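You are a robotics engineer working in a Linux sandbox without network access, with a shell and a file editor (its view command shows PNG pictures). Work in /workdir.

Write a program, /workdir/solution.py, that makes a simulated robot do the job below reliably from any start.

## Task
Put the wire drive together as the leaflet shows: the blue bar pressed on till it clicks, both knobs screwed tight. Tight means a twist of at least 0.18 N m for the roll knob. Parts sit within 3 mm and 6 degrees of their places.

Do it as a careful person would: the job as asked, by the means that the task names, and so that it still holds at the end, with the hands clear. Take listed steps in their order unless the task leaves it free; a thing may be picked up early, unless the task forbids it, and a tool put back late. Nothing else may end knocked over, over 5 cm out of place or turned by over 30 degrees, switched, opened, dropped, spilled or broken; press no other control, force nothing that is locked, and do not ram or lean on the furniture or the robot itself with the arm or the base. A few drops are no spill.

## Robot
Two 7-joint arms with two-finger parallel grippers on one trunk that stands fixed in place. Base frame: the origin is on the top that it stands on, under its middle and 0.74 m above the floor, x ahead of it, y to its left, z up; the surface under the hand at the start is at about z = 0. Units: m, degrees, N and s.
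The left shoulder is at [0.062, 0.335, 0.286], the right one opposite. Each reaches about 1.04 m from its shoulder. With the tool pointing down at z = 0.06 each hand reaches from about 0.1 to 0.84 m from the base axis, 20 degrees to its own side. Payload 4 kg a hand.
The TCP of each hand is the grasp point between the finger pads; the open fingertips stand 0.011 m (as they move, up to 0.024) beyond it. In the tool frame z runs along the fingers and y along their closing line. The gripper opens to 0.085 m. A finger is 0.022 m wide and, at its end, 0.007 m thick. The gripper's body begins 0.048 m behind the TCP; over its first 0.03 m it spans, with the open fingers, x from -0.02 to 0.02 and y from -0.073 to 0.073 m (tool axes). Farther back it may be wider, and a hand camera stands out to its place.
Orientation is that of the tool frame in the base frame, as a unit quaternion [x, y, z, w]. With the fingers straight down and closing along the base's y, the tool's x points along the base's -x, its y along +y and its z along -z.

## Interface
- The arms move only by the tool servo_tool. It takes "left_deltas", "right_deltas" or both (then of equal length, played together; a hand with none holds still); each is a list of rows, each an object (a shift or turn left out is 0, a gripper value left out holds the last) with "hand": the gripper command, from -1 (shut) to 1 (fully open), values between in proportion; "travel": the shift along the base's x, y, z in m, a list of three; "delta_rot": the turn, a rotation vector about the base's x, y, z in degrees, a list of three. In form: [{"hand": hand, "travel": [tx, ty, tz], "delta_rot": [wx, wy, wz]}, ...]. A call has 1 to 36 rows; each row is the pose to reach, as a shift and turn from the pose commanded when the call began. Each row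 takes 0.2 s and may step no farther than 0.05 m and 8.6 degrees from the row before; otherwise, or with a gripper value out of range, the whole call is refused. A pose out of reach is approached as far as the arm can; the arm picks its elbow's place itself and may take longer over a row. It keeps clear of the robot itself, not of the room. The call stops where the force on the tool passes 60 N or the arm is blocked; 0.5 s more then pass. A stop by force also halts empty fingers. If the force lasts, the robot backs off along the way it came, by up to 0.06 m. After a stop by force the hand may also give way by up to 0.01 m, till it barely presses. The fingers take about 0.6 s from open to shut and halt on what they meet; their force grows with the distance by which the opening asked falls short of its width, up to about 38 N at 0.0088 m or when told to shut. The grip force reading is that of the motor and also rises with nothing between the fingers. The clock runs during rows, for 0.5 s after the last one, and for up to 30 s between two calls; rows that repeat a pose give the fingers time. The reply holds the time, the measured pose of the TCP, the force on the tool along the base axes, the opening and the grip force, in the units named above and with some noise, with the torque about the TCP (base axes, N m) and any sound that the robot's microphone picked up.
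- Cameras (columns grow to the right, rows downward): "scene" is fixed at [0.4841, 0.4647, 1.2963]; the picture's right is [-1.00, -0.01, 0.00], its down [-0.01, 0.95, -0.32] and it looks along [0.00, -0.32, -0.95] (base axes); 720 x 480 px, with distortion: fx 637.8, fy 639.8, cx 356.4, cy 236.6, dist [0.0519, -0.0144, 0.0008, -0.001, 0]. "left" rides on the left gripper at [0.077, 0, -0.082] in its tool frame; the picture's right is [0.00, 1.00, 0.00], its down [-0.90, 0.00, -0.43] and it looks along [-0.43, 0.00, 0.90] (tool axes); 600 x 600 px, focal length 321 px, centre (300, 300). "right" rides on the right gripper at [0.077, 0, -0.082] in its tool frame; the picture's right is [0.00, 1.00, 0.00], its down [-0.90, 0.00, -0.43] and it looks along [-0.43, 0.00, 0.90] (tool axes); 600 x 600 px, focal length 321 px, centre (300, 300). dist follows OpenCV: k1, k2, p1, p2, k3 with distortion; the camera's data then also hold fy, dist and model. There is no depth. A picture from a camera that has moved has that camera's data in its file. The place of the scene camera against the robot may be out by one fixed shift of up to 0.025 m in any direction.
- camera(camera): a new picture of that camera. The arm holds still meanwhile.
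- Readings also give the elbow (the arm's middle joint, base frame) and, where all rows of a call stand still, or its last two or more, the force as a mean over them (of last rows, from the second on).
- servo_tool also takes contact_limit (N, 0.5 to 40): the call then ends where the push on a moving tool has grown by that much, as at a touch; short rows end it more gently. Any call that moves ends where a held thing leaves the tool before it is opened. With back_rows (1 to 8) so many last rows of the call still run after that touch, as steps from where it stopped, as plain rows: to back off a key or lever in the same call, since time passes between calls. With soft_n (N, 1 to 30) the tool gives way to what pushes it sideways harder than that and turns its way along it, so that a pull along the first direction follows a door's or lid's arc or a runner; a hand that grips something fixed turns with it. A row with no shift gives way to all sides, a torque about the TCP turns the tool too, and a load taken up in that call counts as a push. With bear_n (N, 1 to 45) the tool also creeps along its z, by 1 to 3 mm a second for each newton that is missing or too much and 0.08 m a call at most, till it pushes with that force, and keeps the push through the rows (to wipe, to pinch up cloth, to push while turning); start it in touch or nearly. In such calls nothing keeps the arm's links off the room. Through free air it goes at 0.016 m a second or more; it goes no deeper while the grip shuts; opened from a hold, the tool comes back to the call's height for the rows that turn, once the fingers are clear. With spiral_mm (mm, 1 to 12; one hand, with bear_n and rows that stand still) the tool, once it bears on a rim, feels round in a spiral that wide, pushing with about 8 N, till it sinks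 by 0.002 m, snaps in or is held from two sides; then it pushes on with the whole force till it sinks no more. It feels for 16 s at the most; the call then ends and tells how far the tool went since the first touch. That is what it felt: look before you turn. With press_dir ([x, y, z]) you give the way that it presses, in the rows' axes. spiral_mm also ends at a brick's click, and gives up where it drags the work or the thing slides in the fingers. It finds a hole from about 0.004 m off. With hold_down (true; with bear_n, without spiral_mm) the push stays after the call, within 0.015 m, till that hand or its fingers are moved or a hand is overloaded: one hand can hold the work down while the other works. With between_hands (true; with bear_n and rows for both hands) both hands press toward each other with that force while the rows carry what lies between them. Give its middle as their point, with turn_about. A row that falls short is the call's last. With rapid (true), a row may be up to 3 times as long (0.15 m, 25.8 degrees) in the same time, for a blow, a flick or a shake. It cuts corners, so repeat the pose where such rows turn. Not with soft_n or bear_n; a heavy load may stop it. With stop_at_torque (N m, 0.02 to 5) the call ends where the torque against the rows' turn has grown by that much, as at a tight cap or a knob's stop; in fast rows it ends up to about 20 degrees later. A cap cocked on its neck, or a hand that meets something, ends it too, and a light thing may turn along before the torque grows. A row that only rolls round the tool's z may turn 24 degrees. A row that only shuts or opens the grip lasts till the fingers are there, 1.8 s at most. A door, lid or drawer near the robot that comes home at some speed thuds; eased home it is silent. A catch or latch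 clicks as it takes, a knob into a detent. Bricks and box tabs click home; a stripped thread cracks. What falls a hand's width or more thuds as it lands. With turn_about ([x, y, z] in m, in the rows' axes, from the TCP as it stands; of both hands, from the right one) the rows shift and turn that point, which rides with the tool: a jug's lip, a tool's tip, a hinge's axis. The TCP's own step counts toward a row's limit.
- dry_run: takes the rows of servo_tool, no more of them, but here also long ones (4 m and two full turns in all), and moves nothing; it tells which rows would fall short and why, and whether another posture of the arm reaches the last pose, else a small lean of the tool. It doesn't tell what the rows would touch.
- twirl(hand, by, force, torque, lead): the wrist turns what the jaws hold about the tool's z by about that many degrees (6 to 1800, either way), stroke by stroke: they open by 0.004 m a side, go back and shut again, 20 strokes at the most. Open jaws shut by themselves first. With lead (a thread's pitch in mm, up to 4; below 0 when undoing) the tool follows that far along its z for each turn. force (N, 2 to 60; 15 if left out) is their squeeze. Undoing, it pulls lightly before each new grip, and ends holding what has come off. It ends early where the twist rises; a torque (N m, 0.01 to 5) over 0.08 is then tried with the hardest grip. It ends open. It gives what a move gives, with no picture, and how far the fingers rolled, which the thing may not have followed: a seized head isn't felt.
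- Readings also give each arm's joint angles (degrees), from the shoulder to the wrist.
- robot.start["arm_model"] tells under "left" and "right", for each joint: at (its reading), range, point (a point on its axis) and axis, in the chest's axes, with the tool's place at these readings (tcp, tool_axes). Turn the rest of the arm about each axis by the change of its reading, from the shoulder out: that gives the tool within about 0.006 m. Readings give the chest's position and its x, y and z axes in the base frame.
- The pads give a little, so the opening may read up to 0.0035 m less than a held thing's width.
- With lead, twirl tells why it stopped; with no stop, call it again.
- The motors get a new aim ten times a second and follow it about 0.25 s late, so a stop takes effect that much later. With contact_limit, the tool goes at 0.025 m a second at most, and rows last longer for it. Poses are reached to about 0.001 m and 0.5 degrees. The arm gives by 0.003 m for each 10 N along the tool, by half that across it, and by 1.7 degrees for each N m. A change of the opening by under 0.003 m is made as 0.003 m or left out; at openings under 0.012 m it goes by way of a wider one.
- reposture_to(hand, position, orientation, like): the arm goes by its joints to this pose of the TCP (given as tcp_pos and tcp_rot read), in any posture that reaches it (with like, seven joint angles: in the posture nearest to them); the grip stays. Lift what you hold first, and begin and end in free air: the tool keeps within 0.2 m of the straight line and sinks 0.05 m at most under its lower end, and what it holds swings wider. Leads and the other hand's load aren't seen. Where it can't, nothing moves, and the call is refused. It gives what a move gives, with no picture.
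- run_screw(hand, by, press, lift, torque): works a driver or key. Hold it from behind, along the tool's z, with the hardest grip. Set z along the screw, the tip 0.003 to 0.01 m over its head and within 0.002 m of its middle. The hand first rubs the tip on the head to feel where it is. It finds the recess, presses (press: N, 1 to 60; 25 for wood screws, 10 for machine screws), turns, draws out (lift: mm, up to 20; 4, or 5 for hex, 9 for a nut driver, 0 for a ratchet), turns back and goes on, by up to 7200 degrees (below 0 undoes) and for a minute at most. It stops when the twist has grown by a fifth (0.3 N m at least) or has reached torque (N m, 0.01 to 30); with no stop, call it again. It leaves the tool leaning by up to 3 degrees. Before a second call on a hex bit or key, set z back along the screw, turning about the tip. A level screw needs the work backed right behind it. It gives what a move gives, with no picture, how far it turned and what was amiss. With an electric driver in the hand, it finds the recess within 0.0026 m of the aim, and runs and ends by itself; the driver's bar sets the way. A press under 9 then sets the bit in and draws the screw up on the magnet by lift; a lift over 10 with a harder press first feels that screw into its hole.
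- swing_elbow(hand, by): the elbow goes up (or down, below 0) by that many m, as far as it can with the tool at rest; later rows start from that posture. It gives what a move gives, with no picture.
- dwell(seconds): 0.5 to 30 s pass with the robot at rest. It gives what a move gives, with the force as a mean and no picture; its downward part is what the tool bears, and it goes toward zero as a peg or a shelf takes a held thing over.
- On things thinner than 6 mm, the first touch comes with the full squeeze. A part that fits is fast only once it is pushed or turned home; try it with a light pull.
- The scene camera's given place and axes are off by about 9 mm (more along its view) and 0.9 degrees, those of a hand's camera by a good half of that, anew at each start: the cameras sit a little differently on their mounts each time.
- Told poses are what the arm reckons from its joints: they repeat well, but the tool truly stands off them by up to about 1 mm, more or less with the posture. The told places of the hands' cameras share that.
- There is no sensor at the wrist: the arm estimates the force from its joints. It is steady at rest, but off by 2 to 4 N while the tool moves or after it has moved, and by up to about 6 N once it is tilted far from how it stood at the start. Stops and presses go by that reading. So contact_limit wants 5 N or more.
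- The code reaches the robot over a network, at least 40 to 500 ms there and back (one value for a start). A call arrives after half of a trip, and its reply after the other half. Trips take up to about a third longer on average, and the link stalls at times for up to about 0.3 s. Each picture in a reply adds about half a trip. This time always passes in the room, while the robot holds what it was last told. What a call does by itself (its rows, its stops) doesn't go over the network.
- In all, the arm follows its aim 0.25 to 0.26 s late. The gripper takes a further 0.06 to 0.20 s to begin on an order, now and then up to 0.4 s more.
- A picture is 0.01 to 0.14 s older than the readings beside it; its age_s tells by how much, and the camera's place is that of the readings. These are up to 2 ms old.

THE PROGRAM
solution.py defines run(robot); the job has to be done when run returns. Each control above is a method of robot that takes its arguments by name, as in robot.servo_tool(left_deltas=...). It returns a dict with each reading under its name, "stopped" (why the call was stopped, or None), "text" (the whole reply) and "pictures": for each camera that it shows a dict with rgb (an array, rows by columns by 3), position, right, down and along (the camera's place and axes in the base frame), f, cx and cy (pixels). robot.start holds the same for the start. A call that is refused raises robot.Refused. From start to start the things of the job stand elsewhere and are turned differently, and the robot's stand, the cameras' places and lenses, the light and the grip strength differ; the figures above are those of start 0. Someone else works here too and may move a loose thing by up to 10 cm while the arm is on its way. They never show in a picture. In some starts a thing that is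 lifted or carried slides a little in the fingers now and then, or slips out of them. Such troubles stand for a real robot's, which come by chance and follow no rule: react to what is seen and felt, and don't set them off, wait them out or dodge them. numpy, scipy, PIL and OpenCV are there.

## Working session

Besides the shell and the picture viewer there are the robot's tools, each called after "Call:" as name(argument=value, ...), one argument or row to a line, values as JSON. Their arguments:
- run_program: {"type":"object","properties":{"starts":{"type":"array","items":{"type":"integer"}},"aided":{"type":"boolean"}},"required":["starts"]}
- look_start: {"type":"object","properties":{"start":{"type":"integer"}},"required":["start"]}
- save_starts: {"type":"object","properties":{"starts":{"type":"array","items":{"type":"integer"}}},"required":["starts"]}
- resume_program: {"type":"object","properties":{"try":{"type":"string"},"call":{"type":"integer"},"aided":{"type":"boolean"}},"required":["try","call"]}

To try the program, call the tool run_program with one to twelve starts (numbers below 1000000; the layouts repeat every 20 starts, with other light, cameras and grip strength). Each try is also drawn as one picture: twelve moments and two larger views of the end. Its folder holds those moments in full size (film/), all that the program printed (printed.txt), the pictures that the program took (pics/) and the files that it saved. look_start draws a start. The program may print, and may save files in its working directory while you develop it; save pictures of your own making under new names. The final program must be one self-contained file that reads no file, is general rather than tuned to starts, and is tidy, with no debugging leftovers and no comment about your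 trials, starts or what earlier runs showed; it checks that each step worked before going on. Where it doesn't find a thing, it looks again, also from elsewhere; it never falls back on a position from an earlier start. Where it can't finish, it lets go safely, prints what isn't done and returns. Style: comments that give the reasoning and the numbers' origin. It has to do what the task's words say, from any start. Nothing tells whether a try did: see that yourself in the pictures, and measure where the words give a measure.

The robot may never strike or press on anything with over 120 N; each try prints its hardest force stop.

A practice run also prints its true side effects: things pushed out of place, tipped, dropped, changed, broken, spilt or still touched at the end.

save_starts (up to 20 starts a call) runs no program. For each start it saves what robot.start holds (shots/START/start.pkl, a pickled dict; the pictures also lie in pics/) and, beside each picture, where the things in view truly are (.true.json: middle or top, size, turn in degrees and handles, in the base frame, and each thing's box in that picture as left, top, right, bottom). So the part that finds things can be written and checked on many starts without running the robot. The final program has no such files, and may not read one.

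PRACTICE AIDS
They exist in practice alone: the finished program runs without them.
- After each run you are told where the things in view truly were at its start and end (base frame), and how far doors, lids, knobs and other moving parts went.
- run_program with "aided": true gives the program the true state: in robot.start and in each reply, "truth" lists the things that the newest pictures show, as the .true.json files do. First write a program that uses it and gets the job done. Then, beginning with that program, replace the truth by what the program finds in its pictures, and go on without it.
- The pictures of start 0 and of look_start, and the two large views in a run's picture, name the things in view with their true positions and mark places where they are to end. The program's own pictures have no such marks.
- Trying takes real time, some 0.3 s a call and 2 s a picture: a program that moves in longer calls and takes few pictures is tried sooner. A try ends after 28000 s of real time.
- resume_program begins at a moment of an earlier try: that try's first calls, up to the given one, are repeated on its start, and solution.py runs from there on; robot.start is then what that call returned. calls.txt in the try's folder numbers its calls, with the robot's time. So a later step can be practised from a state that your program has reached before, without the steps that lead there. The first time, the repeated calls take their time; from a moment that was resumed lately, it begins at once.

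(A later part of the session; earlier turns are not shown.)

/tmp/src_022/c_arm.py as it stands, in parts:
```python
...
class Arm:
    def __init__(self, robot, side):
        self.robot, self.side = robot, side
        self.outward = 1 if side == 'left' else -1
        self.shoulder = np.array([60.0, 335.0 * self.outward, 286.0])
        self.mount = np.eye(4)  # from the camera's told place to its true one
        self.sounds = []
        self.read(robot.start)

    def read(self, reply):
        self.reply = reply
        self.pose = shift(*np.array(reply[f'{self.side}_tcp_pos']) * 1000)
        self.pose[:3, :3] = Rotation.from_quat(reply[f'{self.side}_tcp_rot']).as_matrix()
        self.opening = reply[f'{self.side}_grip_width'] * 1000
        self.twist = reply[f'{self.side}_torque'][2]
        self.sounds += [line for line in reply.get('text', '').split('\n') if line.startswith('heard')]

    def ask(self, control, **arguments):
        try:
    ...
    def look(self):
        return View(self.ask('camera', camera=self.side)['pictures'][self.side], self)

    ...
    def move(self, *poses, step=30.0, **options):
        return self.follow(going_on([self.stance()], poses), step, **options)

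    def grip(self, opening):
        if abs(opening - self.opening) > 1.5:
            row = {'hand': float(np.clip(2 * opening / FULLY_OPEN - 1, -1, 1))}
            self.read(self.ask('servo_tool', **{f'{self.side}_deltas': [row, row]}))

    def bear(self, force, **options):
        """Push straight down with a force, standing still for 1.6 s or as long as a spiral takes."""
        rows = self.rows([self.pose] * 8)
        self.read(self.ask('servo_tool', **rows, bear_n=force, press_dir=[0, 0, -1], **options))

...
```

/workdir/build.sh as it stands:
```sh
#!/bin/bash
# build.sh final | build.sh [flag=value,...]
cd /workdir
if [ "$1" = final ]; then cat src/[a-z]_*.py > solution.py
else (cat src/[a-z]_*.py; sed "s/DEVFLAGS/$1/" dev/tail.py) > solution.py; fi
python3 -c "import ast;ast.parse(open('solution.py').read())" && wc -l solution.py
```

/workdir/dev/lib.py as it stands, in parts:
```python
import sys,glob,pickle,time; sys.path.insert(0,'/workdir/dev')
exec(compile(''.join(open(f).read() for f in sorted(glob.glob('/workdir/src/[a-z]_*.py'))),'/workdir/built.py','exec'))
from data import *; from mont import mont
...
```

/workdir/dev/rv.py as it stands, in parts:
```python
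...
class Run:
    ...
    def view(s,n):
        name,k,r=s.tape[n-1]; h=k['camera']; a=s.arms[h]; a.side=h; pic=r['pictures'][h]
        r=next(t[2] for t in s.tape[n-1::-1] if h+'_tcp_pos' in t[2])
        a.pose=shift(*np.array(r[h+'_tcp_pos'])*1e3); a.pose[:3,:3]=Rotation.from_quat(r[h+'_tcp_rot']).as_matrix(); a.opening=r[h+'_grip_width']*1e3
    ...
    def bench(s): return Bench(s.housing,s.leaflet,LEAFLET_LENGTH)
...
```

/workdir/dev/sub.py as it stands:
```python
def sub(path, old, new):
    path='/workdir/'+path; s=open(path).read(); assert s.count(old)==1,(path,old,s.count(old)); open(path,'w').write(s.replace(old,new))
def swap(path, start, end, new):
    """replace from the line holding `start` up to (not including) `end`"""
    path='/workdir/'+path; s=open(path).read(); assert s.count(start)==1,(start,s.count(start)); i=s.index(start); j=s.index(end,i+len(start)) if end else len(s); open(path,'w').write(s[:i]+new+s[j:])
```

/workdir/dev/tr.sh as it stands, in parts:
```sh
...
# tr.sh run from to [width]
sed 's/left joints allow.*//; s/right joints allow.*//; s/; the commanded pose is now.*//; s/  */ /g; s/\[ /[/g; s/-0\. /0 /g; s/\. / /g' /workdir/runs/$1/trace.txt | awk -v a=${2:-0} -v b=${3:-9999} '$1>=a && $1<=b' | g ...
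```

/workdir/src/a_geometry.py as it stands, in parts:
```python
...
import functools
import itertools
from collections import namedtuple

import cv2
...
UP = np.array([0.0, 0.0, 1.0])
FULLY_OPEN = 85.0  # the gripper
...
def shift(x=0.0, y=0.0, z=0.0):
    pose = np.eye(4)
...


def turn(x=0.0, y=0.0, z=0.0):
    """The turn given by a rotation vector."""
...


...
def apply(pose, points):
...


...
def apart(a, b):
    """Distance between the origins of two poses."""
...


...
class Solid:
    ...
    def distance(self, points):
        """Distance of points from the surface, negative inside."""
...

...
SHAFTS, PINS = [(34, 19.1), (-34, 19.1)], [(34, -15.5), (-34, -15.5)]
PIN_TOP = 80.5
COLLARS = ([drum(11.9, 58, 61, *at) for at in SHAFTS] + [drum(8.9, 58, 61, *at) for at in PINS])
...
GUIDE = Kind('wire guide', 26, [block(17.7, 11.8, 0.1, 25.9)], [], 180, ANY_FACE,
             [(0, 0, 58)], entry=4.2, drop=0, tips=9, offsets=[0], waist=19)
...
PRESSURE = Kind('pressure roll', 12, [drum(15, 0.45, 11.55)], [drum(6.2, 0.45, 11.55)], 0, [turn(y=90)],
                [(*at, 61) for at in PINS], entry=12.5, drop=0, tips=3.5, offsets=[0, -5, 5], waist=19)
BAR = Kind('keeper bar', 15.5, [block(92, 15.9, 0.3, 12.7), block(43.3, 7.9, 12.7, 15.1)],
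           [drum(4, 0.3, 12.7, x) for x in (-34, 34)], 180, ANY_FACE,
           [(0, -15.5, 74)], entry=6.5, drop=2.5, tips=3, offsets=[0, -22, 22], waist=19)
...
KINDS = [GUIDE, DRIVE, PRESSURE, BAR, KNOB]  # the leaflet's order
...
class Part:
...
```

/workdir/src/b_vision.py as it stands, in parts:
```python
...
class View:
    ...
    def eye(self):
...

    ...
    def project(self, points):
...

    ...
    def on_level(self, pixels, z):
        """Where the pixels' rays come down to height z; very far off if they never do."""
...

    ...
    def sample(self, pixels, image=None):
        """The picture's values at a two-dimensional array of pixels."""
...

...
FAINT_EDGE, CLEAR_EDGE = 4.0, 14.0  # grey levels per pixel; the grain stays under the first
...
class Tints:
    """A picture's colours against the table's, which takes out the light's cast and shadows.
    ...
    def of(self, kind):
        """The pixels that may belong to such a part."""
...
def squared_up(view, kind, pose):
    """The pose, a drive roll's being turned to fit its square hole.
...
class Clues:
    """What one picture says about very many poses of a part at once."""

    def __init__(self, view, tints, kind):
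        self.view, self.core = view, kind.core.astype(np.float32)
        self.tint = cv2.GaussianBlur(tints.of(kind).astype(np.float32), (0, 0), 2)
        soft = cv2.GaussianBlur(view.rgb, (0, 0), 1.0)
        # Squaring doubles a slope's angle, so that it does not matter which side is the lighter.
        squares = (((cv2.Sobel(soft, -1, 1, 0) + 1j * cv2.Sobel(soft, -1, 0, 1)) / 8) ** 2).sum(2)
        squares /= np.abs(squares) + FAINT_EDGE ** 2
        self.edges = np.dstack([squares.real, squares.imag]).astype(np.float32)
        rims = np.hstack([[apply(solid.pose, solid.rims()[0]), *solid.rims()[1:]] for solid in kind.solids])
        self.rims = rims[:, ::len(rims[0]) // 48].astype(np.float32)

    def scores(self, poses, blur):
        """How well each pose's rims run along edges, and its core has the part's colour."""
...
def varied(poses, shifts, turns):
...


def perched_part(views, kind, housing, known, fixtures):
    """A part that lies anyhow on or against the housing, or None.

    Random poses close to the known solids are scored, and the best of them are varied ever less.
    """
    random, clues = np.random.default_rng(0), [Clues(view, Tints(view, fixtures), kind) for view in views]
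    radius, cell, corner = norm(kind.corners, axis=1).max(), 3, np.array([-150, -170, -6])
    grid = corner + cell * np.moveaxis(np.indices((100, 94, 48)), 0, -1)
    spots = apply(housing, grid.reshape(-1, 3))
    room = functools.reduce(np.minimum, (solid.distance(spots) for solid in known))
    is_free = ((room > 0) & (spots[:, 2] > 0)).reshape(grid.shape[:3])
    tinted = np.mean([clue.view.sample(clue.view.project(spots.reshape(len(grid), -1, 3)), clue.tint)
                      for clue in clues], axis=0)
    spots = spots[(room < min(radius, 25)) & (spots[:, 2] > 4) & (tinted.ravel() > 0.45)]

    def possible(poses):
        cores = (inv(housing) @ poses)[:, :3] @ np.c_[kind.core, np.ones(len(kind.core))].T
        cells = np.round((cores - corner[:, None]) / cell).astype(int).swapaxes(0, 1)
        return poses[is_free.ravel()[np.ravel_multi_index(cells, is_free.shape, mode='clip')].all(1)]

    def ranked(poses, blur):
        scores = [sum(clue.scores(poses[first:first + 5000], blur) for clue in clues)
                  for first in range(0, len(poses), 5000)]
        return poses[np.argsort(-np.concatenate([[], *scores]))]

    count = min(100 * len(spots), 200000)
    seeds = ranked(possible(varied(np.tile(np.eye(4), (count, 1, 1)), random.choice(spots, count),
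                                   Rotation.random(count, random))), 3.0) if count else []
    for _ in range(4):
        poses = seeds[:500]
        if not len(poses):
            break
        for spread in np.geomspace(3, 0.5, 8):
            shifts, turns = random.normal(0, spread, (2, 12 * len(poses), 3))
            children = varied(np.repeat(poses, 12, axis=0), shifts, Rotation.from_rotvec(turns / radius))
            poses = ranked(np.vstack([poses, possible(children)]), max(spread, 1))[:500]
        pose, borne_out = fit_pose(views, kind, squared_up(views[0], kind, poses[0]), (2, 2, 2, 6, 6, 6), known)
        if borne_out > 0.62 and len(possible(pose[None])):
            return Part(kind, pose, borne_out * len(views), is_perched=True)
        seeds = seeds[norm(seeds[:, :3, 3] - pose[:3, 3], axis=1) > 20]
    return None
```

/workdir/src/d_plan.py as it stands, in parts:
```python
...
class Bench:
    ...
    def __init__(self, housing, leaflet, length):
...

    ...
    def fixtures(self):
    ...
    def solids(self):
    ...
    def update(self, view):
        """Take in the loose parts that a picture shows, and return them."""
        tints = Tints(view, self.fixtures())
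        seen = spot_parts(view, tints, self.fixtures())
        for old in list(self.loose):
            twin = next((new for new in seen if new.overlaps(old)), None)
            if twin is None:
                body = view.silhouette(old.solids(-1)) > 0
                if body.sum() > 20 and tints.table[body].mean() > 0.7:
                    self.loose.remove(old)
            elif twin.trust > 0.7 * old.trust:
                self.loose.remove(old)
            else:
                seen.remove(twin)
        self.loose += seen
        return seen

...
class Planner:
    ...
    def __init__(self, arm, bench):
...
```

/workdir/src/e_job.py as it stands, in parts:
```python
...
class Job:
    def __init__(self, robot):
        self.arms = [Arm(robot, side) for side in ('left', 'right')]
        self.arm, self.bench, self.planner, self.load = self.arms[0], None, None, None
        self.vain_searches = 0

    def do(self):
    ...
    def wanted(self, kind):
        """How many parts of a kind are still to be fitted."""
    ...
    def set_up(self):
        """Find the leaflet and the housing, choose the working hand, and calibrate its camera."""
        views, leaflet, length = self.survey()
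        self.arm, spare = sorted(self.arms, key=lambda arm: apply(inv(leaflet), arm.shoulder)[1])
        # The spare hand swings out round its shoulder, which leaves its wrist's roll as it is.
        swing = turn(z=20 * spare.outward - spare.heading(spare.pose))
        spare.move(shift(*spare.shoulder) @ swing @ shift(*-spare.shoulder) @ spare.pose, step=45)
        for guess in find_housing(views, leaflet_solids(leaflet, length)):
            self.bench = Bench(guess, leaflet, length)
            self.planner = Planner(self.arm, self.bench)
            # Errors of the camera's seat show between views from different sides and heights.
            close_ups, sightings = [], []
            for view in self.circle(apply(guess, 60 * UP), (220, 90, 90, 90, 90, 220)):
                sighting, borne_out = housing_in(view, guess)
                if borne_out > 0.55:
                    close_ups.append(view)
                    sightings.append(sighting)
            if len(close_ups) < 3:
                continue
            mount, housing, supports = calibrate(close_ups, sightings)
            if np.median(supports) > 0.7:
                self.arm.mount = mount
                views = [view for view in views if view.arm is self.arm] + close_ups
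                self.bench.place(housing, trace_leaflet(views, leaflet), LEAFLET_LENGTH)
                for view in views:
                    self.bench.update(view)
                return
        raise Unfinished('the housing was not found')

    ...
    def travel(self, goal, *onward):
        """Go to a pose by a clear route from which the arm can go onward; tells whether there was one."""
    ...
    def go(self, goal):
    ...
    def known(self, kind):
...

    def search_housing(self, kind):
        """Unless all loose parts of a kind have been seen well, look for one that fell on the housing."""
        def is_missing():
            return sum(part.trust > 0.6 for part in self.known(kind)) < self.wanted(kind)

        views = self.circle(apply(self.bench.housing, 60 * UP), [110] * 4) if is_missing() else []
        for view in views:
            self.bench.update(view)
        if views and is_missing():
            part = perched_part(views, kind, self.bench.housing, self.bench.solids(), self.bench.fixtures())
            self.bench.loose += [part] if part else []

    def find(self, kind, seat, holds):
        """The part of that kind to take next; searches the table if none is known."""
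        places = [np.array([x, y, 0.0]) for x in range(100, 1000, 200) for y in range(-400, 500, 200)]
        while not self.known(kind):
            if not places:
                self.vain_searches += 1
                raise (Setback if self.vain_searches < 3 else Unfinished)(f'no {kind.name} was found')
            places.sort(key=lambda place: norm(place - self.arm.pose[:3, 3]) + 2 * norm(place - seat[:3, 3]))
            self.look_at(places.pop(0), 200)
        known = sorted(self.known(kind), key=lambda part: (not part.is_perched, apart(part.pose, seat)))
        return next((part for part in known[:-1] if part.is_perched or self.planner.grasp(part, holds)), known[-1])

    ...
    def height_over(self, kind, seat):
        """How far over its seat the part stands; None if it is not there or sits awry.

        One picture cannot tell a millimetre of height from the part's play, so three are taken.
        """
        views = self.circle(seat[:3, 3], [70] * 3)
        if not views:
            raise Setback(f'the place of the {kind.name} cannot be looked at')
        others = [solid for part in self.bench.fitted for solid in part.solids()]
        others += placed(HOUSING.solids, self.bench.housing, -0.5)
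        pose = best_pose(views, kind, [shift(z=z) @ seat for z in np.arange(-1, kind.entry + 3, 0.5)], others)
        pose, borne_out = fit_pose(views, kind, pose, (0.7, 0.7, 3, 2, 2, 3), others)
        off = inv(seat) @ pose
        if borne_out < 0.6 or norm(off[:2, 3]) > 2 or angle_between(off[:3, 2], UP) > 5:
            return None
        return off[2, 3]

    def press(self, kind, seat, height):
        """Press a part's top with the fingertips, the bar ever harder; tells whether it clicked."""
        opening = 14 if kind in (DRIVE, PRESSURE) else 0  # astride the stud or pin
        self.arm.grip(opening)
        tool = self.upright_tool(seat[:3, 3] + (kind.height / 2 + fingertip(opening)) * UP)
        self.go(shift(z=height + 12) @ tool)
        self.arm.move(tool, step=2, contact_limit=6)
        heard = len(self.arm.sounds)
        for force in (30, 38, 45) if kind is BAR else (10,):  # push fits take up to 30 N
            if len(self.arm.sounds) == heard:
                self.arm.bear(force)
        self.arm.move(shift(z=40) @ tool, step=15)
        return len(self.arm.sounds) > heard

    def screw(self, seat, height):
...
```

View /workdir/pics/t.png

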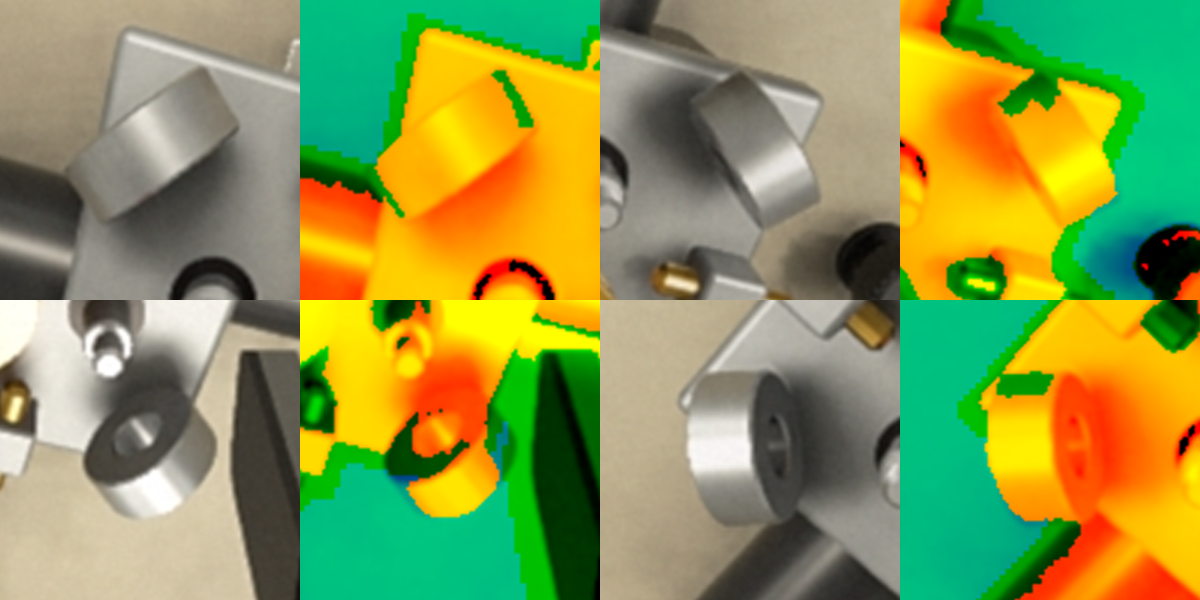

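```bash
cd /workdir && cat > /tmp/a.py <<'E'
exec(open('/workdir/dev/rv.py').read())
np.set_printoptions(precision=2)
r=Run('023_start224'); b=r.bench(); b.fitted=[Part(k,b.housing@s) for k in KINDS for s in k.seats][:4]; T=[]
_f=fit_pose
def fit_pose(v,k,p,*a,**kw):
    q=_f(v,k,p,*a,**kw); print('   fit',q[0][:3,3],q[0][:3,2],round(q[1],2),'score',sum(c.scores(p[None],1) for c in clues),sum(c.scores(p[None],3) for c in clues)); return q
for N in (366,388):
    V=[r.view(n) for n in sorted(k for k in r.files if k<=N)[-4:]]
    clues=[Clues(v,Tints(v,b.fixtures()),PRESSURE) for v in V]
    P=np.array([shift(327+x,-68+y,73)@turn(z=a)@turn(y=90) for x in range(-3,4) for y in range(-3,4) for a in range(0,180,4)])
    best=P[sum(c.scores(P,1) for c in clues).argmax()]; print('true'); fit_pose(V,PRESSURE,best,(2,2,2,6,6,6),b.solids()); print('search')
    print(perched_part(V,PRESSURE,b.housing,b.solids(),b.fixtures()))
    print(apply(inv(b.housing),best[:3,3]), min(s.distance(best[None,:3,3])[0] for s in b.solids()))
E
python3 /tmp/a.py
```

```text
true
   fit [327.12 -68.37  72.68] [ 1.    0.05 -0.01] 0.82 score [2.32] [1.63]
search
   fit [333.23 -13.94  69.78] [-0.69  0.7  -0.21] 0.39 score [2.46] [2.24]
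   fit [318.29 -22.38  62.02] [ 0.63 -0.63  0.44] 0.44 score [2.42] [2.21]
   fit [343.26  -6.07  63.64] [-0.69  0.7  -0.17] 0.39 score [2.38] [2.23]
   fit [249.4  -13.55  74.52] [-0.27 -0.04 -0.96] 0.43 score [2.23] [2.01]
None
[-59.48 -33.43  73.  ] 14.99999999999999
true
   fit [327.2  -68.5   73.08] [1.   0.07 0.  ] 0.87 score [2.29] [1.6]
search
   fit [321.67 -24.11  60.85] [-0.64  0.65 -0.41] 0.62 score [2.73] [2.41]
<__main__.Part object at 0x7f234ffc9150>
[-59.48 -33.43  73.  ] 14.99999999999999
```

```bash
cd /workdir && python3 - <<'E'
exec(open('dev/sub.py').read())
B='src/b_vision.py'
swap(B,'def perched_part(',None,'''def perched_part(views, kind, housing, known, fixtures):
    """A part that lies anyhow on or against the housing, or None.

    Random poses close to the known solids are scored, and the best of them are varied ever less.
    The housing's own edges score well too, so the best poses of many places are kept to the end.
    """
    random, clues = np.random.default_rng(0), [Clues(view, Tints(view, fixtures), kind) for view in views]
    radius, cell, corner = norm(kind.corners, axis=1).max(), 3, np.array([-150, -170, -6])
    grid = corner + cell * np.moveaxis(np.indices((100, 94, 48)), 0, -1)
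    spots = apply(housing, grid.reshape(-1, 3))
    room = functools.reduce(np.minimum, (solid.distance(spots) for solid in known))
    is_free = ((room > 0) & (spots[:, 2] > 0)).reshape(grid.shape[:3])
    tinted = np.mean([clue.view.sample(clue.view.project(spots.reshape(len(grid), -1, 3)), clue.tint)
                      for clue in clues], axis=0)
    spots = spots[(room < min(radius, 25)) & (spots[:, 2] > 4) & (tinted.ravel() > 0.45)]

    def possible(poses):
        cores = (inv(housing) @ poses)[:, :3] @ np.c_[kind.core, np.ones(len(kind.core))].T
        cells = np.round((cores - corner[:, None]) / cell).astype(int).swapaxes(0, 1)
        return poses[is_free.ravel()[np.ravel_multi_index(cells, is_free.shape, mode='clip')].all(1)]

    def best_of_places(poses, blur, each):
        """The best poses first, with no more than `each` from one cube as large as the part."""
        scores = [sum(clue.scores(poses[first:first + 5000], blur) for clue in clues)
                  for first in range(0, len(poses), 5000)]
        poses, counts = poses[np.argsort(-np.concatenate([[], *scores]))], Counter()
        places = map(tuple, (poses[:, :3, 3] // radius).tolist())
        return poses[[counts.update([place]) or counts[place] <= each for place in places]]

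    if not len(spots):
        return None
    count = min(100 * len(spots), 200000)
    poses = varied(np.tile(np.eye(4), (count, 1, 1)), random.choice(spots, count), Rotation.random(count, random))
    # One in four lies squarely on the housing's plate.
    level = poses[::4]
    level[:] = varied(np.array(kind.rests)[random.integers(len(kind.rests), size=len(level))],
                      level[:, :3, 3] * [1, 1, 0] + PLATE_TOP * UP,
                      Rotation.from_rotvec(random.uniform(0, 2 * np.pi, (len(level), 1)) * UP))
    poses = best_of_places(possible(poses), 2.5, 40)[:3000]
    for spread in np.geomspace(3, 0.5, 8):
        shifts, turns = random.normal(0, spread, (2, 10 * len(poses), 3))
        children = varied(np.repeat(poses, 10, axis=0), shifts, Rotation.from_rotvec(turns / radius))
        poses = best_of_places(np.vstack([poses, possible(children)]), max(0.7 * spread, 1), 30)[:2000]
    fits = [fit_pose(views, kind, squared_up(views[0], kind, pose), (2, 2, 2, 6, 6, 6), known)
            for pose in best_of_places(poses, 1, 1)[:30]]
    fits = [(pose, borne_out) for pose, borne_out in fits if borne_out > 0.68 and len(possible(pose[None]))]
    pose, borne_out = max(fits, key=lambda fit: fit[1], default=(None, 0))
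    return None if pose is None else Part(kind, pose, borne_out * len(views), is_perched=True)
''')
A='src/a_geometry.py'
sub(A,"from collections import namedtuple","from collections import Counter, namedtuple")
sub(A,"PIN_TOP = 80.5","PLATE_TOP, PIN_TOP = 58.0, 80.5")
E
cat > dev/t_per.py <<'E'
exec(open('/workdir/dev/rv.py').read()); cv2.setNumThreads(1)
np.set_printoptions(precision=1)
cases=[]
for d in sorted(glob.glob('/workdir/runs/02[0-9]_*')):
    tr=open(d+'/trace.txt').read().split('\n'); done=-1; kind=None; cnt={}; last=None
    for l in tr:
        if re.match(r' *\d+ install',l):
            kind=next(k for k in KINDS if k.name in l); done+=not(kind is GUIDE and done>0)
        if 'COLLECT' in l: cases.append((d,int(l[:4]),1,kind,done,''))
        if 'perched_part->' in l:
            cnt[done]=cnt.get(done,0)+('None' in l)
            if cnt[done]<=2: cases.append((d,int(l[:4]),0,kind,done,re.sub(' +',' ',l.split('->')[1])[:70]))
S=[]
_f=fit_pose
def fit_pose(*a,**k):
    q=_f(*a,**k); S.append(q); return q
k0,k1=map(int,sys.argv[1:3])
for d,n,fwd,kind,done,old in cases[k0::k1]:
    if len(sys.argv)>3 and kind.name[0] not in sys.argv[3]: continue
    r=Run(d); b=r.bench(); b.fitted=[Part(k,b.housing@s) for k in KINDS for s in k.seats][:done]
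    ns=sorted(k for k in r.files if k>n)[:4] if fwd else sorted(k for k in r.files if k<=n)[-4:]
    S.clear(); t0=time.time(); p=perched_part([r.view(k) for k in ns],kind,b.housing,b.solids(),b.fixtures())
    rank=[i for i,q in enumerate(S) if p and apart(q[0],p.pose)<2 and q[1]>p.trust/4-.05]
    print(d[-12:],n,kind.name[:5],p and (p.pose[:3,3],round(p.trust/4,2)),'rank',rank[:1],'ghost %.2f'%max([0]+[q[1] for q in S if not p or apart(q[0],p.pose)>15]),f'{time.time()-t0:.0f}s |',old[:50],flush=True)
E
export OMP_NUM_THREADS=1 OPENBLAS_NUM_THREADS=1; python3 dev/t_per.py 0 2 > /tmp/p0.txt 2>&1 & python3 dev/t_per.py 1 2 > /tmp/p1.txt 2>&1; wait; sort /tmp/p0.txt /tmp/p1.txt | sed 's/np.float64//; s/array//; s/  */ /g'
```

```text
020_start106 136 press (([494. , 3.9, 81. ]), (0.9)) rank [0] ghost 0.51 11s | 
020_start108 90 drive (([490.8, 33.3, 75.3]), (0.95)) rank [2] ghost 0.53 11s | 
020_start109 119 drive None rank [] ghost 0.39 11s | 
020_start109 147 drive None rank [] ghost 0.38 11s | 
020_start109 175 drive None rank [] ghost 0.38 10s | 
020_start109 213 drive None rank [] ghost 0.40 10s | 
020_start109 241 drive (([565.2, 36.2, 75.1]), (0.84)) rank [0] ghost 0.38 11s | 
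020_start109 61 drive None rank [] ghost 0.46 11s | 
020_start109 91 drive None rank [] ghost 0.40 11s | 
020_start110 180 roll None rank [] ghost 0.45 10s | 
020_start110 233 roll None rank [] ghost 0.34 10s | 
020_start110 297 roll (([585.6, 94.9, 73. ]), (0.85)) rank [0] ghost 0.43 10s | 
020_start110 332 roll (([574.9, 94.1, 72.9]), (0.79)) rank [0] ghost 0.66 11s | 
020_start110 437 roll (([583.4, 96.6, 72.8]), (0.82)) rank [0] ghost 0.31 10s | 
020_start111 46 wire (([540.2, 31.2, 63.1]), (0.97)) rank [0] ghost 0.53 8s | 
020_start113 160 roll (([619.5, 33.6, 87.6]), (0.84)) rank [0] ghost 0.36 10s | 
020_start114 211 roll None rank [] ghost 0.43 10s | 
020_start114 240 roll None rank [] ghost 0.45 10s | 
020_start115 168 keepe None rank [] ghost 0.47 4s | 
020_start115 228 keepe None rank [] ghost 0.00 2s | 
020_start116 106 drive None rank [] ghost 0.61 10s | 
020_start116 137 drive None rank [] ghost 0.51 10s | 
020_start116 166 drive None rank [] ghost 0.60 10s | 
020_start116 206 drive None rank [] ghost 0.42 10s | 
020_start116 234 drive None rank [] ghost 0.50 10s | 
020_start116 78 drive None rank [] ghost 0.46 10s | 
020_start117 125 press None rank [] ghost 0.56 10s | 
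021_start120 107 drive (([563.6, 1.7, 76.2]), (0.85)) rank [0] ghost 0.63 10s | <drive roll P[563.6 1.8 76.2 -84.1 38.2 40.4] d3.
021_start121 175 drive (([533.2, 94.7, 64. ]), (0.95)) rank [0] ghost 0.48 11s | <drive roll T[533.2 94.7 64. 0.7 2.1 116.1] d3.8>
021_start121 197 drive (([524. , 81.2, 63.7]), (0.91)) rank [0] ghost 0.52 11s | <drive roll P[524. 81.2 63.7 2.1 -0.3 74.4] d3.7>
021_start121 290 drive (([495.6, 70.4, 66.7]), (0.96)) rank [0] ghost 0.43 12s | <drive roll P[495.6 70.4 66.7 -0.1 1.6 0.5] d3.8>
021_start121 342 press (([551.4, 52. , 75.8]), (0.93)) rank [0] ghost 0.58 11s | <pressure roll P[551.4 52. 75.8 51.9 10.9 -86.2] 
021_start121 409 press None rank [] ghost 0.49 11s | None . (10s cpu)
021_start121 473 press None rank [] ghost 0.48 11s | None . (10s cpu)
021_start121 91 wire (([513.9, 28.7, 65.7]), (0.93)) rank [0] ghost 0.44 6s | <wire guide P[ 513.8 28.7 65.7 -8.2 -138.5 110.5]
021_start124 216 press None rank [] ghost 0.47 11s | None . (10s cpu)
021_start124 295 press None rank [] ghost 0.61 11s | None . (10s cpu)
021_start124 323 press None rank [] ghost 0.61 11s | None . (10s cpu)
021_start124 60 wire (([283.4, -12.5, 70.6]), (0.94)) rank [0] ghost 0.39 7s | <wire guide T[283.4 -12.5 70.6 0.8 0.2 65.5] d3.7
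021_start125 143 drive (([ 274., -101., 76.]), (0.94)) rank [1] ghost 0.55 11s | <drive roll T[ 274. -101. 76. 54.7 6.4 45.9] d3.7
023_start206 136 drive (([570. , 35.2, 75. ]), (0.94)) rank [1] ghost 0.36 11s | <drive roll P[570. 35.2 75.2 3.5 63.3 142.3] d3.4
023_start206 302 press (([482.5, 3. , 78.3]), (0.94)) rank [0] ghost 0.50 11s | <pressure roll P[482.5 3. 78.3 10.1 -2.4 -68.1] d
023_start207 223 press (([598.4, -25.4, 63.2]), (0.91)) rank [0] ghost 0.44 10s | <pressure roll P[598.4 -25.4 63.2 -1.6 -1.6 76.3]
023_start207 253 press (([598.8, -25.2, 63.2]), (0.88)) rank [0] ghost 0.45 11s | <pressure roll P[598.8 -25.2 63.2 -0.7 -1.4 100.8
023_start207 289 press None rank [] ghost 0.52 11s | None . (8s cpu)
023_start207 354 press None rank [] ghost 0.61 11s | None . (8s cpu)
023_start207 382 press None rank [] ghost 0.54 11s | None . (8s cpu)
023_start207 99 drive None rank [] ghost 0.47 11s | None . (9s cpu)
023_start208 318 keepe (([425.9, -16.7, 42.8]), (0.88)) rank [0] ghost 0.30 5s | <keeper bar P[425.9 -16.7 42.7 14.9 -54. 16.2] d3
023_start209 365 roll None rank [] ghost 0.44 12s | <roll knob P[365.9 59.6 14.8 0.8 -2.6 -48.8] d3.1
023_start209 67 wire (([534.8, -19.4, 70.8]), (0.96)) rank [0] ghost 0.45 5s | <wire guide T[534.8 -19.4 70.8 0.9 -0.5 -24.3] d3
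023_start211 171 drive None rank [] ghost 0.41 12s | None . (9s cpu)
023_start211 193 drive None rank [] ghost 0.40 11s | None . (9s cpu)
023_start211 364 press None rank [] ghost 0.50 11s | None . (8s cpu)
023_start224 366 press None rank [] ghost 0.46 10s | None . (8s cpu)
023_start224 388 press None rank [] ghost 0.62 11s | None . (10s cpu)
```

```bash
cd /workdir && cat > /tmp/a.py <<'E'
src=''.join(open(f).read() for f in sorted(__import__('glob').glob('/workdir/src/[a-z]_*.py')))
exec(open('/workdir/dev/rv.py').read())
i=src.index('def perched_part'); j=src.index('# -----',i)
code=src[i:j].replace("        places = map(","        d=norm(poses[:,:3,3]-TRUE[:3,3],axis=1); ok=(d<4)&(np.abs(poses[:,:3,2]@TRUE[:3,2])>.95); sc=np.sort(np.concatenate(scores))[::-1]; print(len(poses),blur,'true ranks',np.nonzero(ok)[0][:3],sc[ok][:1],'top',sc[0],'places above',len({tuple(x) for x in (poses[:ok.argmax(),:3,3]//radius).tolist()}))\n        places = map(")
exec(code)
np.set_printoptions(precision=2)
r=Run('023_start224'); b=r.bench(); b.fitted=[Part(k,b.housing@s) for k in KINDS for s in k.seats][:4]; T=[]
TRUE=shift(327.1,-68.4,73)@turn(z=3)@turn(y=90)
for N in (366,):
    V=[r.view(n) for n in sorted(k for k in r.files if k<=N)[-4:]]
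    print(perched_part(V,PRESSURE,b.housing,b.solids(),b.fixtures()))
    clues=[Clues(v,Tints(v,b.fixtures()),PRESSURE) for v in V]
    print([c.scores(TRUE[None],1) for c in clues])
E
python3 /tmp/a.py
```

```text
51461 2.5 true ranks [ 629 1475 1627] [1.53] top 2.1273303 places above 42
25077 2.0999999999999996 true ranks [1754 2000 3237] [1.59] top 2.2537758 places above 60
17710 1.6257539969130803 true ranks [] [] top 2.3362274 places above 0
18233 1.2586076468946936 true ranks [] [] top 2.3835752 places above 0
18667 1 true ranks [] [] top 2.4176912 places above 0
19061 1 true ranks [] [] top 2.4176912 places above 0
19439 1 true ranks [] [] top 2.4324841 places above 0
19647 1 true ranks [] [] top 2.4324841 places above 0
19856 1 true ranks [] [] top 2.4324841 places above 0
2000 1 true ranks [] [] top 2.4324841 places above 0
None
[array([0.46], dtype=float32), array([0.61], dtype=float32), array([0.67], dtype=float32), array([0.6], dtype=float32)]
```

```bash
cd /workdir && python3 - <<'E'
exec(open('dev/sub.py').read())
A,B,C,D,J=['src/'+n for n in 'a_geometry.py b_vision.py c_arm.py d_plan.py e_job.py'.split()]
sub(A,"PLATE_TOP, PIN_TOP = 58.0, 80.5","PIN_TOP = 80.5")
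swap(B,"    # One in four lies squarely","    poses = best_of_places(possible(poses)","")
sub(B,'''    def __init__(self, view, tints, kind):
        self.view, self.core = view, kind.core.astype(np.float32)
        self.tint = cv2.GaussianBlur(tints.of(kind).astype(np.float32), (0, 0), 2)
''','''    def __init__(self, view, tints, kind, where=True):
        self.view, self.core = view, kind.core.astype(np.float32)
        self.tint = cv2.GaussianBlur((tints.of(kind) & where).astype(np.float32), (0, 0), 2)
''')
sub(B,"        squares /= np.abs(squares) + FAINT_EDGE ** 2\n","        squares *= where / (np.abs(squares) + FAINT_EDGE ** 2)\n")
sub(B,'''def perched_part(views, kind, housing, known, fixtures):
    """A part that lies anyhow on or against the housing, or None.

    Random poses close to the known solids are scored, and the best of them are varied ever less.
    The housing's own edges score well too, so the best poses of many places are kept to the end.
    """
    random, clues = np.random.default_rng(0), [Clues(view, Tints(view, fixtures), kind) for view in views]
''','''def changes(before, view):
    """Where a picture of the housing differs from an earlier one that was taken in the same pose."""
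    pixels = np.moveaxis(np.indices(view.rgb.shape[:2])[::-1], 0, -1)
    old = before.sample(before.project(view.on_level(pixels.reshape(-1, 2), 60).reshape(*pixels.shape[:2], 3)))
    old, new = (np.log(cv2.GaussianBlur(rgb, (0, 0), 1.0) + 20) for rgb in (old, view.rgb))
    new -= np.median(new - old)
    # The pose repeats to a millimetre, two pixels; the grain stays under 8 per cent.
    excess = np.maximum(cv2.erode(old, np.ones((5, 5))) - new, new - cv2.dilate(old, np.ones((5, 5))))
    differs = cv2.morphologyEx((excess.max(2) > 0.08).astype(np.uint8), cv2.MORPH_OPEN, np.ones((2, 2)))
    return cv2.erode(cv2.dilate(differs, np.ones((31, 31))), np.ones((17, 17))) > 0


def perched_part(pairs, kind, housing, known, fixtures):
    """A part that has come to lie anyhow on or against the housing, or None.

    `pairs` holds pictures from before and after. Random poses where they differ are scored, and
    the best of them in each place are varied ever less.
    """
    random, views = np.random.default_rng(0), [view for _, view in pairs]
    clues = [Clues(view, Tints(view, fixtures), kind, changes(before, view)) for before, view in pairs]
''')
sub(B,"for pose in best_of_places(poses, 1, 1)[:30]]","for pose in best_of_places(poses, 1, 1)[:15]]")
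sub(J,'''        self.vain_searches = 0
''','''        self.bare = []  # close pictures of the housing before anything was put on it
        self.vain_searches = 0
''')
sub(J,'''                self.arm.mount = mount
''','''                self.arm.mount = mount
                self.bare = [view for view in close_ups if view.tool[2, 3] < 200] or close_ups
''')
swap(J,"    def search_housing(","    def find(",'''    def search_housing(self, kind):
        """Unless all loose parts of a kind have been seen well, look for one that fell on the housing."""
        if sum(part.trust > 0.6 for part in self.known(kind)) >= self.wanted(kind):
            return
        self.arm.grip(FULLY_OPEN)
        pairs = [(before, self.arm.look()) for before in self.bare if self.travel(before.tool)]
        for _, view in pairs:
            self.bench.update(view)
        part = pairs and perched_part(pairs, kind, self.bench.housing, self.bench.solids(), self.bench.fixtures())
        if part:
            self.bench.loose.append(part)

''')
sub(J,"if borne_out < 0.6 or norm(off[:2, 3]) > 2","if borne_out < 0.68 or norm(off[:2, 3]) > 2")
sub(D,"            elif twin.trust > 0.7 * old.trust:\n","            # A glint can make a knob's top look like a steel roll, so another kind needs better proof.\n            elif twin.trust > old.trust * (0.7 if twin.kind is old.kind else 1.3):\n")
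sub(J,'''        heard = len(self.arm.sounds)
        for force in (30, 38, 45) if kind is BAR else (10,):  # push fits take up to 30 N
            if len(self.arm.sounds) == heard:
                self.arm.bear(force)
        self.arm.move(shift(z=40) @ tool, step=15)
        return len(self.arm.sounds) > heard
''','''        for force in (30, 38, 45) if kind is BAR else (10,):  # push fits take up to 30 N
            if self.arm.clicks == clicks:
                self.arm.bear(force)
        self.arm.move(shift(z=40) @ tool, step=15)
        return self.arm.clicks > clicks
''')
sub(J,'''        self.go(shift(z=height + 12) @ tool)
''','''        self.go(shift(z=height + 12) @ tool)
        clicks = self.arm.clicks
''')
sub(C,"        self.sounds = []\n","        self.clicks = 0  # how many it has heard\n")
sub(C,"""        self.sounds += [line for line in reply.get('text', '').split('\\n') if line.startswith('heard')]
""","""        self.clicks += sum(line.startswith('heard') and 'click' in line for line in reply.get('text', '').split('\\n'))
""")
E
grep -ho "heard: [a-z, ]*" runs/02[23]*/trace.txt | sed 's/ stopped.*//' | sort | uniq -c; grep -h "click" runs/02[23]*/trace.txt | awk '{print $2}' | sort | uniq -c; dev/tr.sh 023_start207 210 262 170 | grep -v "follow-> True" | cut -c1-170
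```

```text
     11 heard: snap 
      1 heard: thud
211 fit P[563.2 -15 67.8 0.9 1.1 0.1] moved [-0.16, 0.3, -0.24] [0.9 1.1 0 ] s0.42
211 height_over-> None  
211 search_housing pressure roll 
223 update-> [<pressure roll P[528.3 114.7 6 0 0 8.8] d1.1>] 
223 update-> [<pressure roll P[528.2 114.2 6 0 0 0.1] d1.0>] 
223 update-> [<keeper bar P[340.3 -50.9 7.8 0 0 138.6] d1.1>, <pressure roll P[527.6 114.2 6 0 0 -2.3] d1.0>] 
223 update-> [<pressure roll P[527.4 114.7 6 0 0 3.4] d1.1>] 
223 perched_part-> <pressure roll P[598.4 -25.4 63.2 -1.6 -1.6 76.3] d3.7>  (5s cpu)
223 find pressure roll P[563.4 -15.3 67 0 0 0.1] 
223 -> <pressure roll P[598.4 -25.4 63.2 -1.6 -1.6 76.3] d3.7> 
223 approach <pressure roll P[598.4 -25.4 63.2 -1.6 -1.6 76.3] d3.7> 
223 grasp-> G(T[599 -30.5 88.2 0.5 -1.8 106.3] w30+10 stage)  (3s cpu)
226 -> [<pressure roll P[598.4 -25.4 63.2 -1.6 -1.6 76.3] d3.7>, G(T[599 -30.5 88.2 0.5 -1.8 106.3] w30+10 stage)] (3s cpu)
226 take <pressure roll P[598.4 -25.4 63.2 -1.6 -1.6 76.3] d3.7> G(T[599 -30.5 88.2 0.5 -1.8 106.3] w30+10 stage) 
229 fit P[597.9 -24.7 63 -0.2 -1.2 76.3] moved [-0.47, 0.77, -0.21] [1.2 -0.5 0 ] s0.90
229 -> None L([-6.55, 0.25, 24.91] [-1.1 -0.1 29.7] w29.1 s0.90) 
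229 set_down 
231 follow-> False t377 T[565.2 -22.9 136.4 0.6 -2.1 106.5] q7 32 w0.0 F[2.3, 0.9, 1.4] Tz0.05 stopped in row 4 (left hand): the held thing left the tool
231 !! Setback the pressure roll slipped out
231 recover pressure roll P[563.4 -15.3 67 0 0 0.1] 
240 fit P[563.4 -15.2 67.5 1 -0.7 0 ] moved [0.03, 0.12, -0.97] [1 -0.7 -0.1] s0.44
240 height_over-> None  
240 search_housing pressure roll 
253 update-> [<keeper bar P[340.1 -50.7 7.8 0 0 138.6] d1.1>, <pressure roll P[527.5 114.5 6 0 0 -0.5] d1.0>] 
253 update-> [<pressure roll P[528.1 114.3 6 0 0 0 ] d1.0>] 
253 update-> [<pressure roll P[528.4 114.9 6 0 0 -8.4] d1.1>, <keeper bar P[341.7 -50.3 7.8 0 0 138.6] d0.9>] 
253 update-> [<pressure roll P[527.4 114.8 6 0 0 2.8] d1.1>] 
253 perched_part-> <pressure roll P[598.8 -25.2 63.2 -0.7 -1.4 100.8] d3.6>  (5s cpu)
253 find pressure roll P[563.4 -15.3 67 0 0 0.1] 
253 -> <pressure roll P[598.8 -25.2 63.2 -0.7 -1.4 100.8] d3.6> 
253 approach <pressure roll P[598.8 -25.2 63.2 -0.7 -1.4 100.8] d3.6> 
253 grasp-> G(T[600 -30 88.1 0.5 -1.3 110.8] w30+10 stage)  (3s cpu)
256 -> [<pressure roll P[598.8 -25.2 63.2 -0.7 -1.4 100.8] d3.6>, G(T[600 -30 88.1 0.5 -1.3 110.8] w30+10 stage)] (3s cpu)
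256 take <pressure roll P[598.8 -25.2 63.2 -0.7 -1.4 100.8] d3.6> G(T[600 -30 88.1 0.5 -1.3 110.8] w30+10 stage) 
259 fit P[597.6 -24.9 63.2 0 -0.8 100.8] moved [-0.8, 0.43, 0.02] [0.8 -0.2 0 ] s0.93
259 -> None L([-5.41, 0.59, 25.82] [-1.1 -0.4 10.2] w29.9 s0.93) 
259 set_down 
```

```bash
cd /workdir && python3 - <<'E'
exec(open('dev/sub.py').read())
C='src/c_arm.py'
sub(C,"""        self.clicks += sum(line.startswith('heard') and 'click' in line for line in reply.get('text', '').split('\\n'))
""","""        self.clicks += len(re.findall('heard:.*(snap|click)', reply.get('text', '')))
""")
sub('src/a_geometry.py',"import itertools\n","import itertools\nimport re\n")
E
./build.sh "noscrew=1,litter=[1],far=(8,55)"
```

```text
1968 solution.py
```

Call:
run_program(
  starts=[212,213,214,225],
)

```text
start 212: the program ran to its end; ended at 961 s after 526 calls; force stops 0; side effects: none; picture: runs/024_start212/film.png
truly, at the start (base frame, m): drive roll middle [0.667, -0.066, 0.006], turned -155.0 degrees; pressure roll middle [0.738, -0.049, 0.006], turned -52.0 degrees; drive roll middle [0.32, 0.085, 0.006], turned 102.0 degrees; pressure roll middle [0.448, 0.096, 0.006], turned 26.0 degrees; wire guide middle [0.692, 0.032, 0.013], turned 40.0 degrees; roll knob middle [0.738, -0.216, 0.016], turned 150.0 degrees; roll knob middle [0.369, -0.039, 0.016], turned -54.0 degrees; keeper bar middle [0.226, 0.121, 0.008], turned -89.0 degrees; leaflet middle [0.465, -0.267, 0.133], turned 176.0 degrees
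truly, at the end (base frame, m): drive roll middle [0.496, 0.019, 0.067], turned 90.0 degrees; pressure roll middle [0.45, 0.031, 0.015], turned -90.0 degrees; drive roll middle [0.564, 0.019, 0.067], turned 90.0 degrees; pressure roll middle [0.564, -0.016, 0.067], turned 26.0 degrees; wire guide middle [0.528, 0.0, 0.073], turned 0.0 degrees; roll knob middle [0.738, -0.216, 0.016], turned 150.0 degrees; roll knob middle [0.369, -0.039, 0.016], turned -54.0 degrees; keeper bar middle [0.226, 0.121, 0.008], turned -89.0 degrees; leaflet middle [0.465, -0.267, 0.133], turned 176.0 degrees
Stopped: no pressure roll was found. Not done: pressure roll, keeper bar, roll knob
526 calls, 981 s; ['the drive roll slipped out', 'the drive roll is not where it was', 'the pressure roll is not where it was', 'the pressure roll slipped out', 'no pressure roll was found', 'Unfinished no pressure roll was found']

start 213: the program ran to its end; ended at 910 s after 565 calls; force stops 0; side effects: none; picture: runs/024_start213/film.png
truly, at the start (base frame, m): drive roll middle [0.731, 0.129, 0.006], turned 50.0 degrees; pressure roll middle [0.589, 0.107, 0.006], turned -5.0 degrees; drive roll middle [0.342, -0.028, 0.006], turned -5.0 degrees; pressure roll middle [0.306, -0.15, 0.006], turned 103.0 degrees; wire guide middle [0.744, 0.019, 0.013], turned 43.0 degrees; roll knob middle [0.688, 0.22, 0.016], turned -134.0 degrees; roll knob middle [0.516, 0.255, 0.016], turned 158.0 degrees; keeper bar middle [0.26, 0.014, 0.008], turned -20.0 degrees; leaflet middle [0.612, -0.246, 0.133], turned -171.0 degrees
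truly, at the end (base frame, m): drive roll middle [0.614, 0.019, 0.067], turned 0.0 degrees; drive roll middle [0.546, 0.019, 0.067], turned -91.0 degrees; roll knob middle [0.688, 0.22, 0.016], turned -134.0 degrees; roll knob middle [0.516, 0.255, 0.016], turned 158.0 degrees
Stopped: no keeper bar was found. Not done: keeper bar, roll knob
565 calls, 929 s; ['the wire guide slipped out', 'the fingers missed the drive roll', 'the drive roll slipped out', 'the drive roll is not where it was', 'the pressure roll slipped out', 'the keeper bar slipped out', 'no keeper bar was found', 'Unfinished no keeper bar was found']

start 214: the program ran to its end; ended at 1258 s after 626 calls; force stops 0; side effects: wd press0 on the floor; picture: runs/024_start214/film.png
truly, at the start (base frame, m): drive roll middle [0.427, -0.066, 0.006], turned 90.0 degrees; pressure roll middle [0.391, 0.144, 0.006], turned 139.0 degrees; drive roll middle [0.341, -0.065, 0.006], turned -113.0 degrees; pressure roll middle [0.313, -0.141, 0.006], turned -167.0 degrees; wire guide middle [0.736, 0.025, 0.013], turned -152.0 degrees; roll knob middle [0.531, 0.103, 0.016], turned 167.0 degrees; roll knob middle [0.387, 0.069, 0.016], turned -148.0 degrees; keeper bar middle [0.604, -0.105, 0.008], turned 105.0 degrees; leaflet middle [0.628, -0.315, 0.133], turned -173.0 degrees
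truly, at the end (base frame, m): drive roll middle [0.496, 0.019, 0.067], turned 0.0 degrees; drive roll middle [0.564, 0.019, 0.067], turned 179.0 degrees; pressure roll middle [0.564, -0.016, 0.067], turned -82.0 degrees; wire guide middle [0.53, -0.002, 0.072], turned 180.0 degrees; roll knob middle [0.577, 0.21, 0.016], turned -177.0 degrees; roll knob middle [0.387, 0.069, 0.016], turned -148.0 degrees; keeper bar middle [0.604, -0.105, 0.008], turned 105.0 degrees; leaflet middle [0.628, -0.315, 0.133], turned -173.0 degrees
Stopped: no pressure roll was found. Not done: pressure roll, keeper bar, roll knob
626 calls, 1250 s; ['the drive roll slipped out', 'the drive roll is not where it was', 'the pressure roll slipped out', 'the pressure roll has slid too far in the fingers', 'the pressure roll is not where it was', 'no pressure roll was found', 'Unfinished no pressure roll was found']

start 225: the program ran to its end; ended at 1460 s after 679 calls; force stops 0; side effects: none; picture: runs/024_start225/film.png
truly, at the start (base frame, m): drive roll middle [0.234, 0.148, 0.006], turned 132.0 degrees; pressure roll middle [0.082, 0.028, 0.006], turned -144.0 degrees; drive roll middle [0.416, -0.18, 0.006], turned 154.0 degrees; pressure roll middle [0.185, -0.099, 0.006], turned -76.0 degrees; wire guide middle [0.319, 0.063, 0.013], turned 173.0 degrees; roll knob middle [0.151, -0.144, 0.016], turned -150.0 degrees; roll knob middle [0.396, -0.098, 0.016], turned -38.0 degrees; keeper bar middle [0.289, -0.314, 0.008], turned -92.0 degrees; leaflet middle [0.492, 0.155, 0.133], turned -47.0 degrees
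truly, at the end (base frame, m): drive roll middle [0.224, -0.039, 0.067], turned 45.0 degrees; pressure roll middle [0.297, -0.062, 0.067], turned 38.0 degrees; drive roll middle [0.272, -0.087, 0.067], turned -135.0 degrees; pressure roll middle [0.249, -0.014, 0.067], turned -87.0 degrees; wire guide middle [0.262, -0.05, 0.071], turned -45.0 degrees; roll knob middle [0.272, -0.087, 0.095], turned 105.0 degrees; roll knob middle [0.224, -0.039, 0.095], turned 77.0 degrees; keeper bar middle [0.273, -0.039, 0.082], turned -45.0 degrees; leaflet middle [0.492, 0.155, 0.133], turned -47.0 degrees
679 calls, 1393 s; ['the fingers missed the drive roll', 'the drive roll slipped out', 'the pressure roll slipped out', 'the keeper bar slipped out', 'the roll knob slipped out', 'the fingers missed the roll knob']
```

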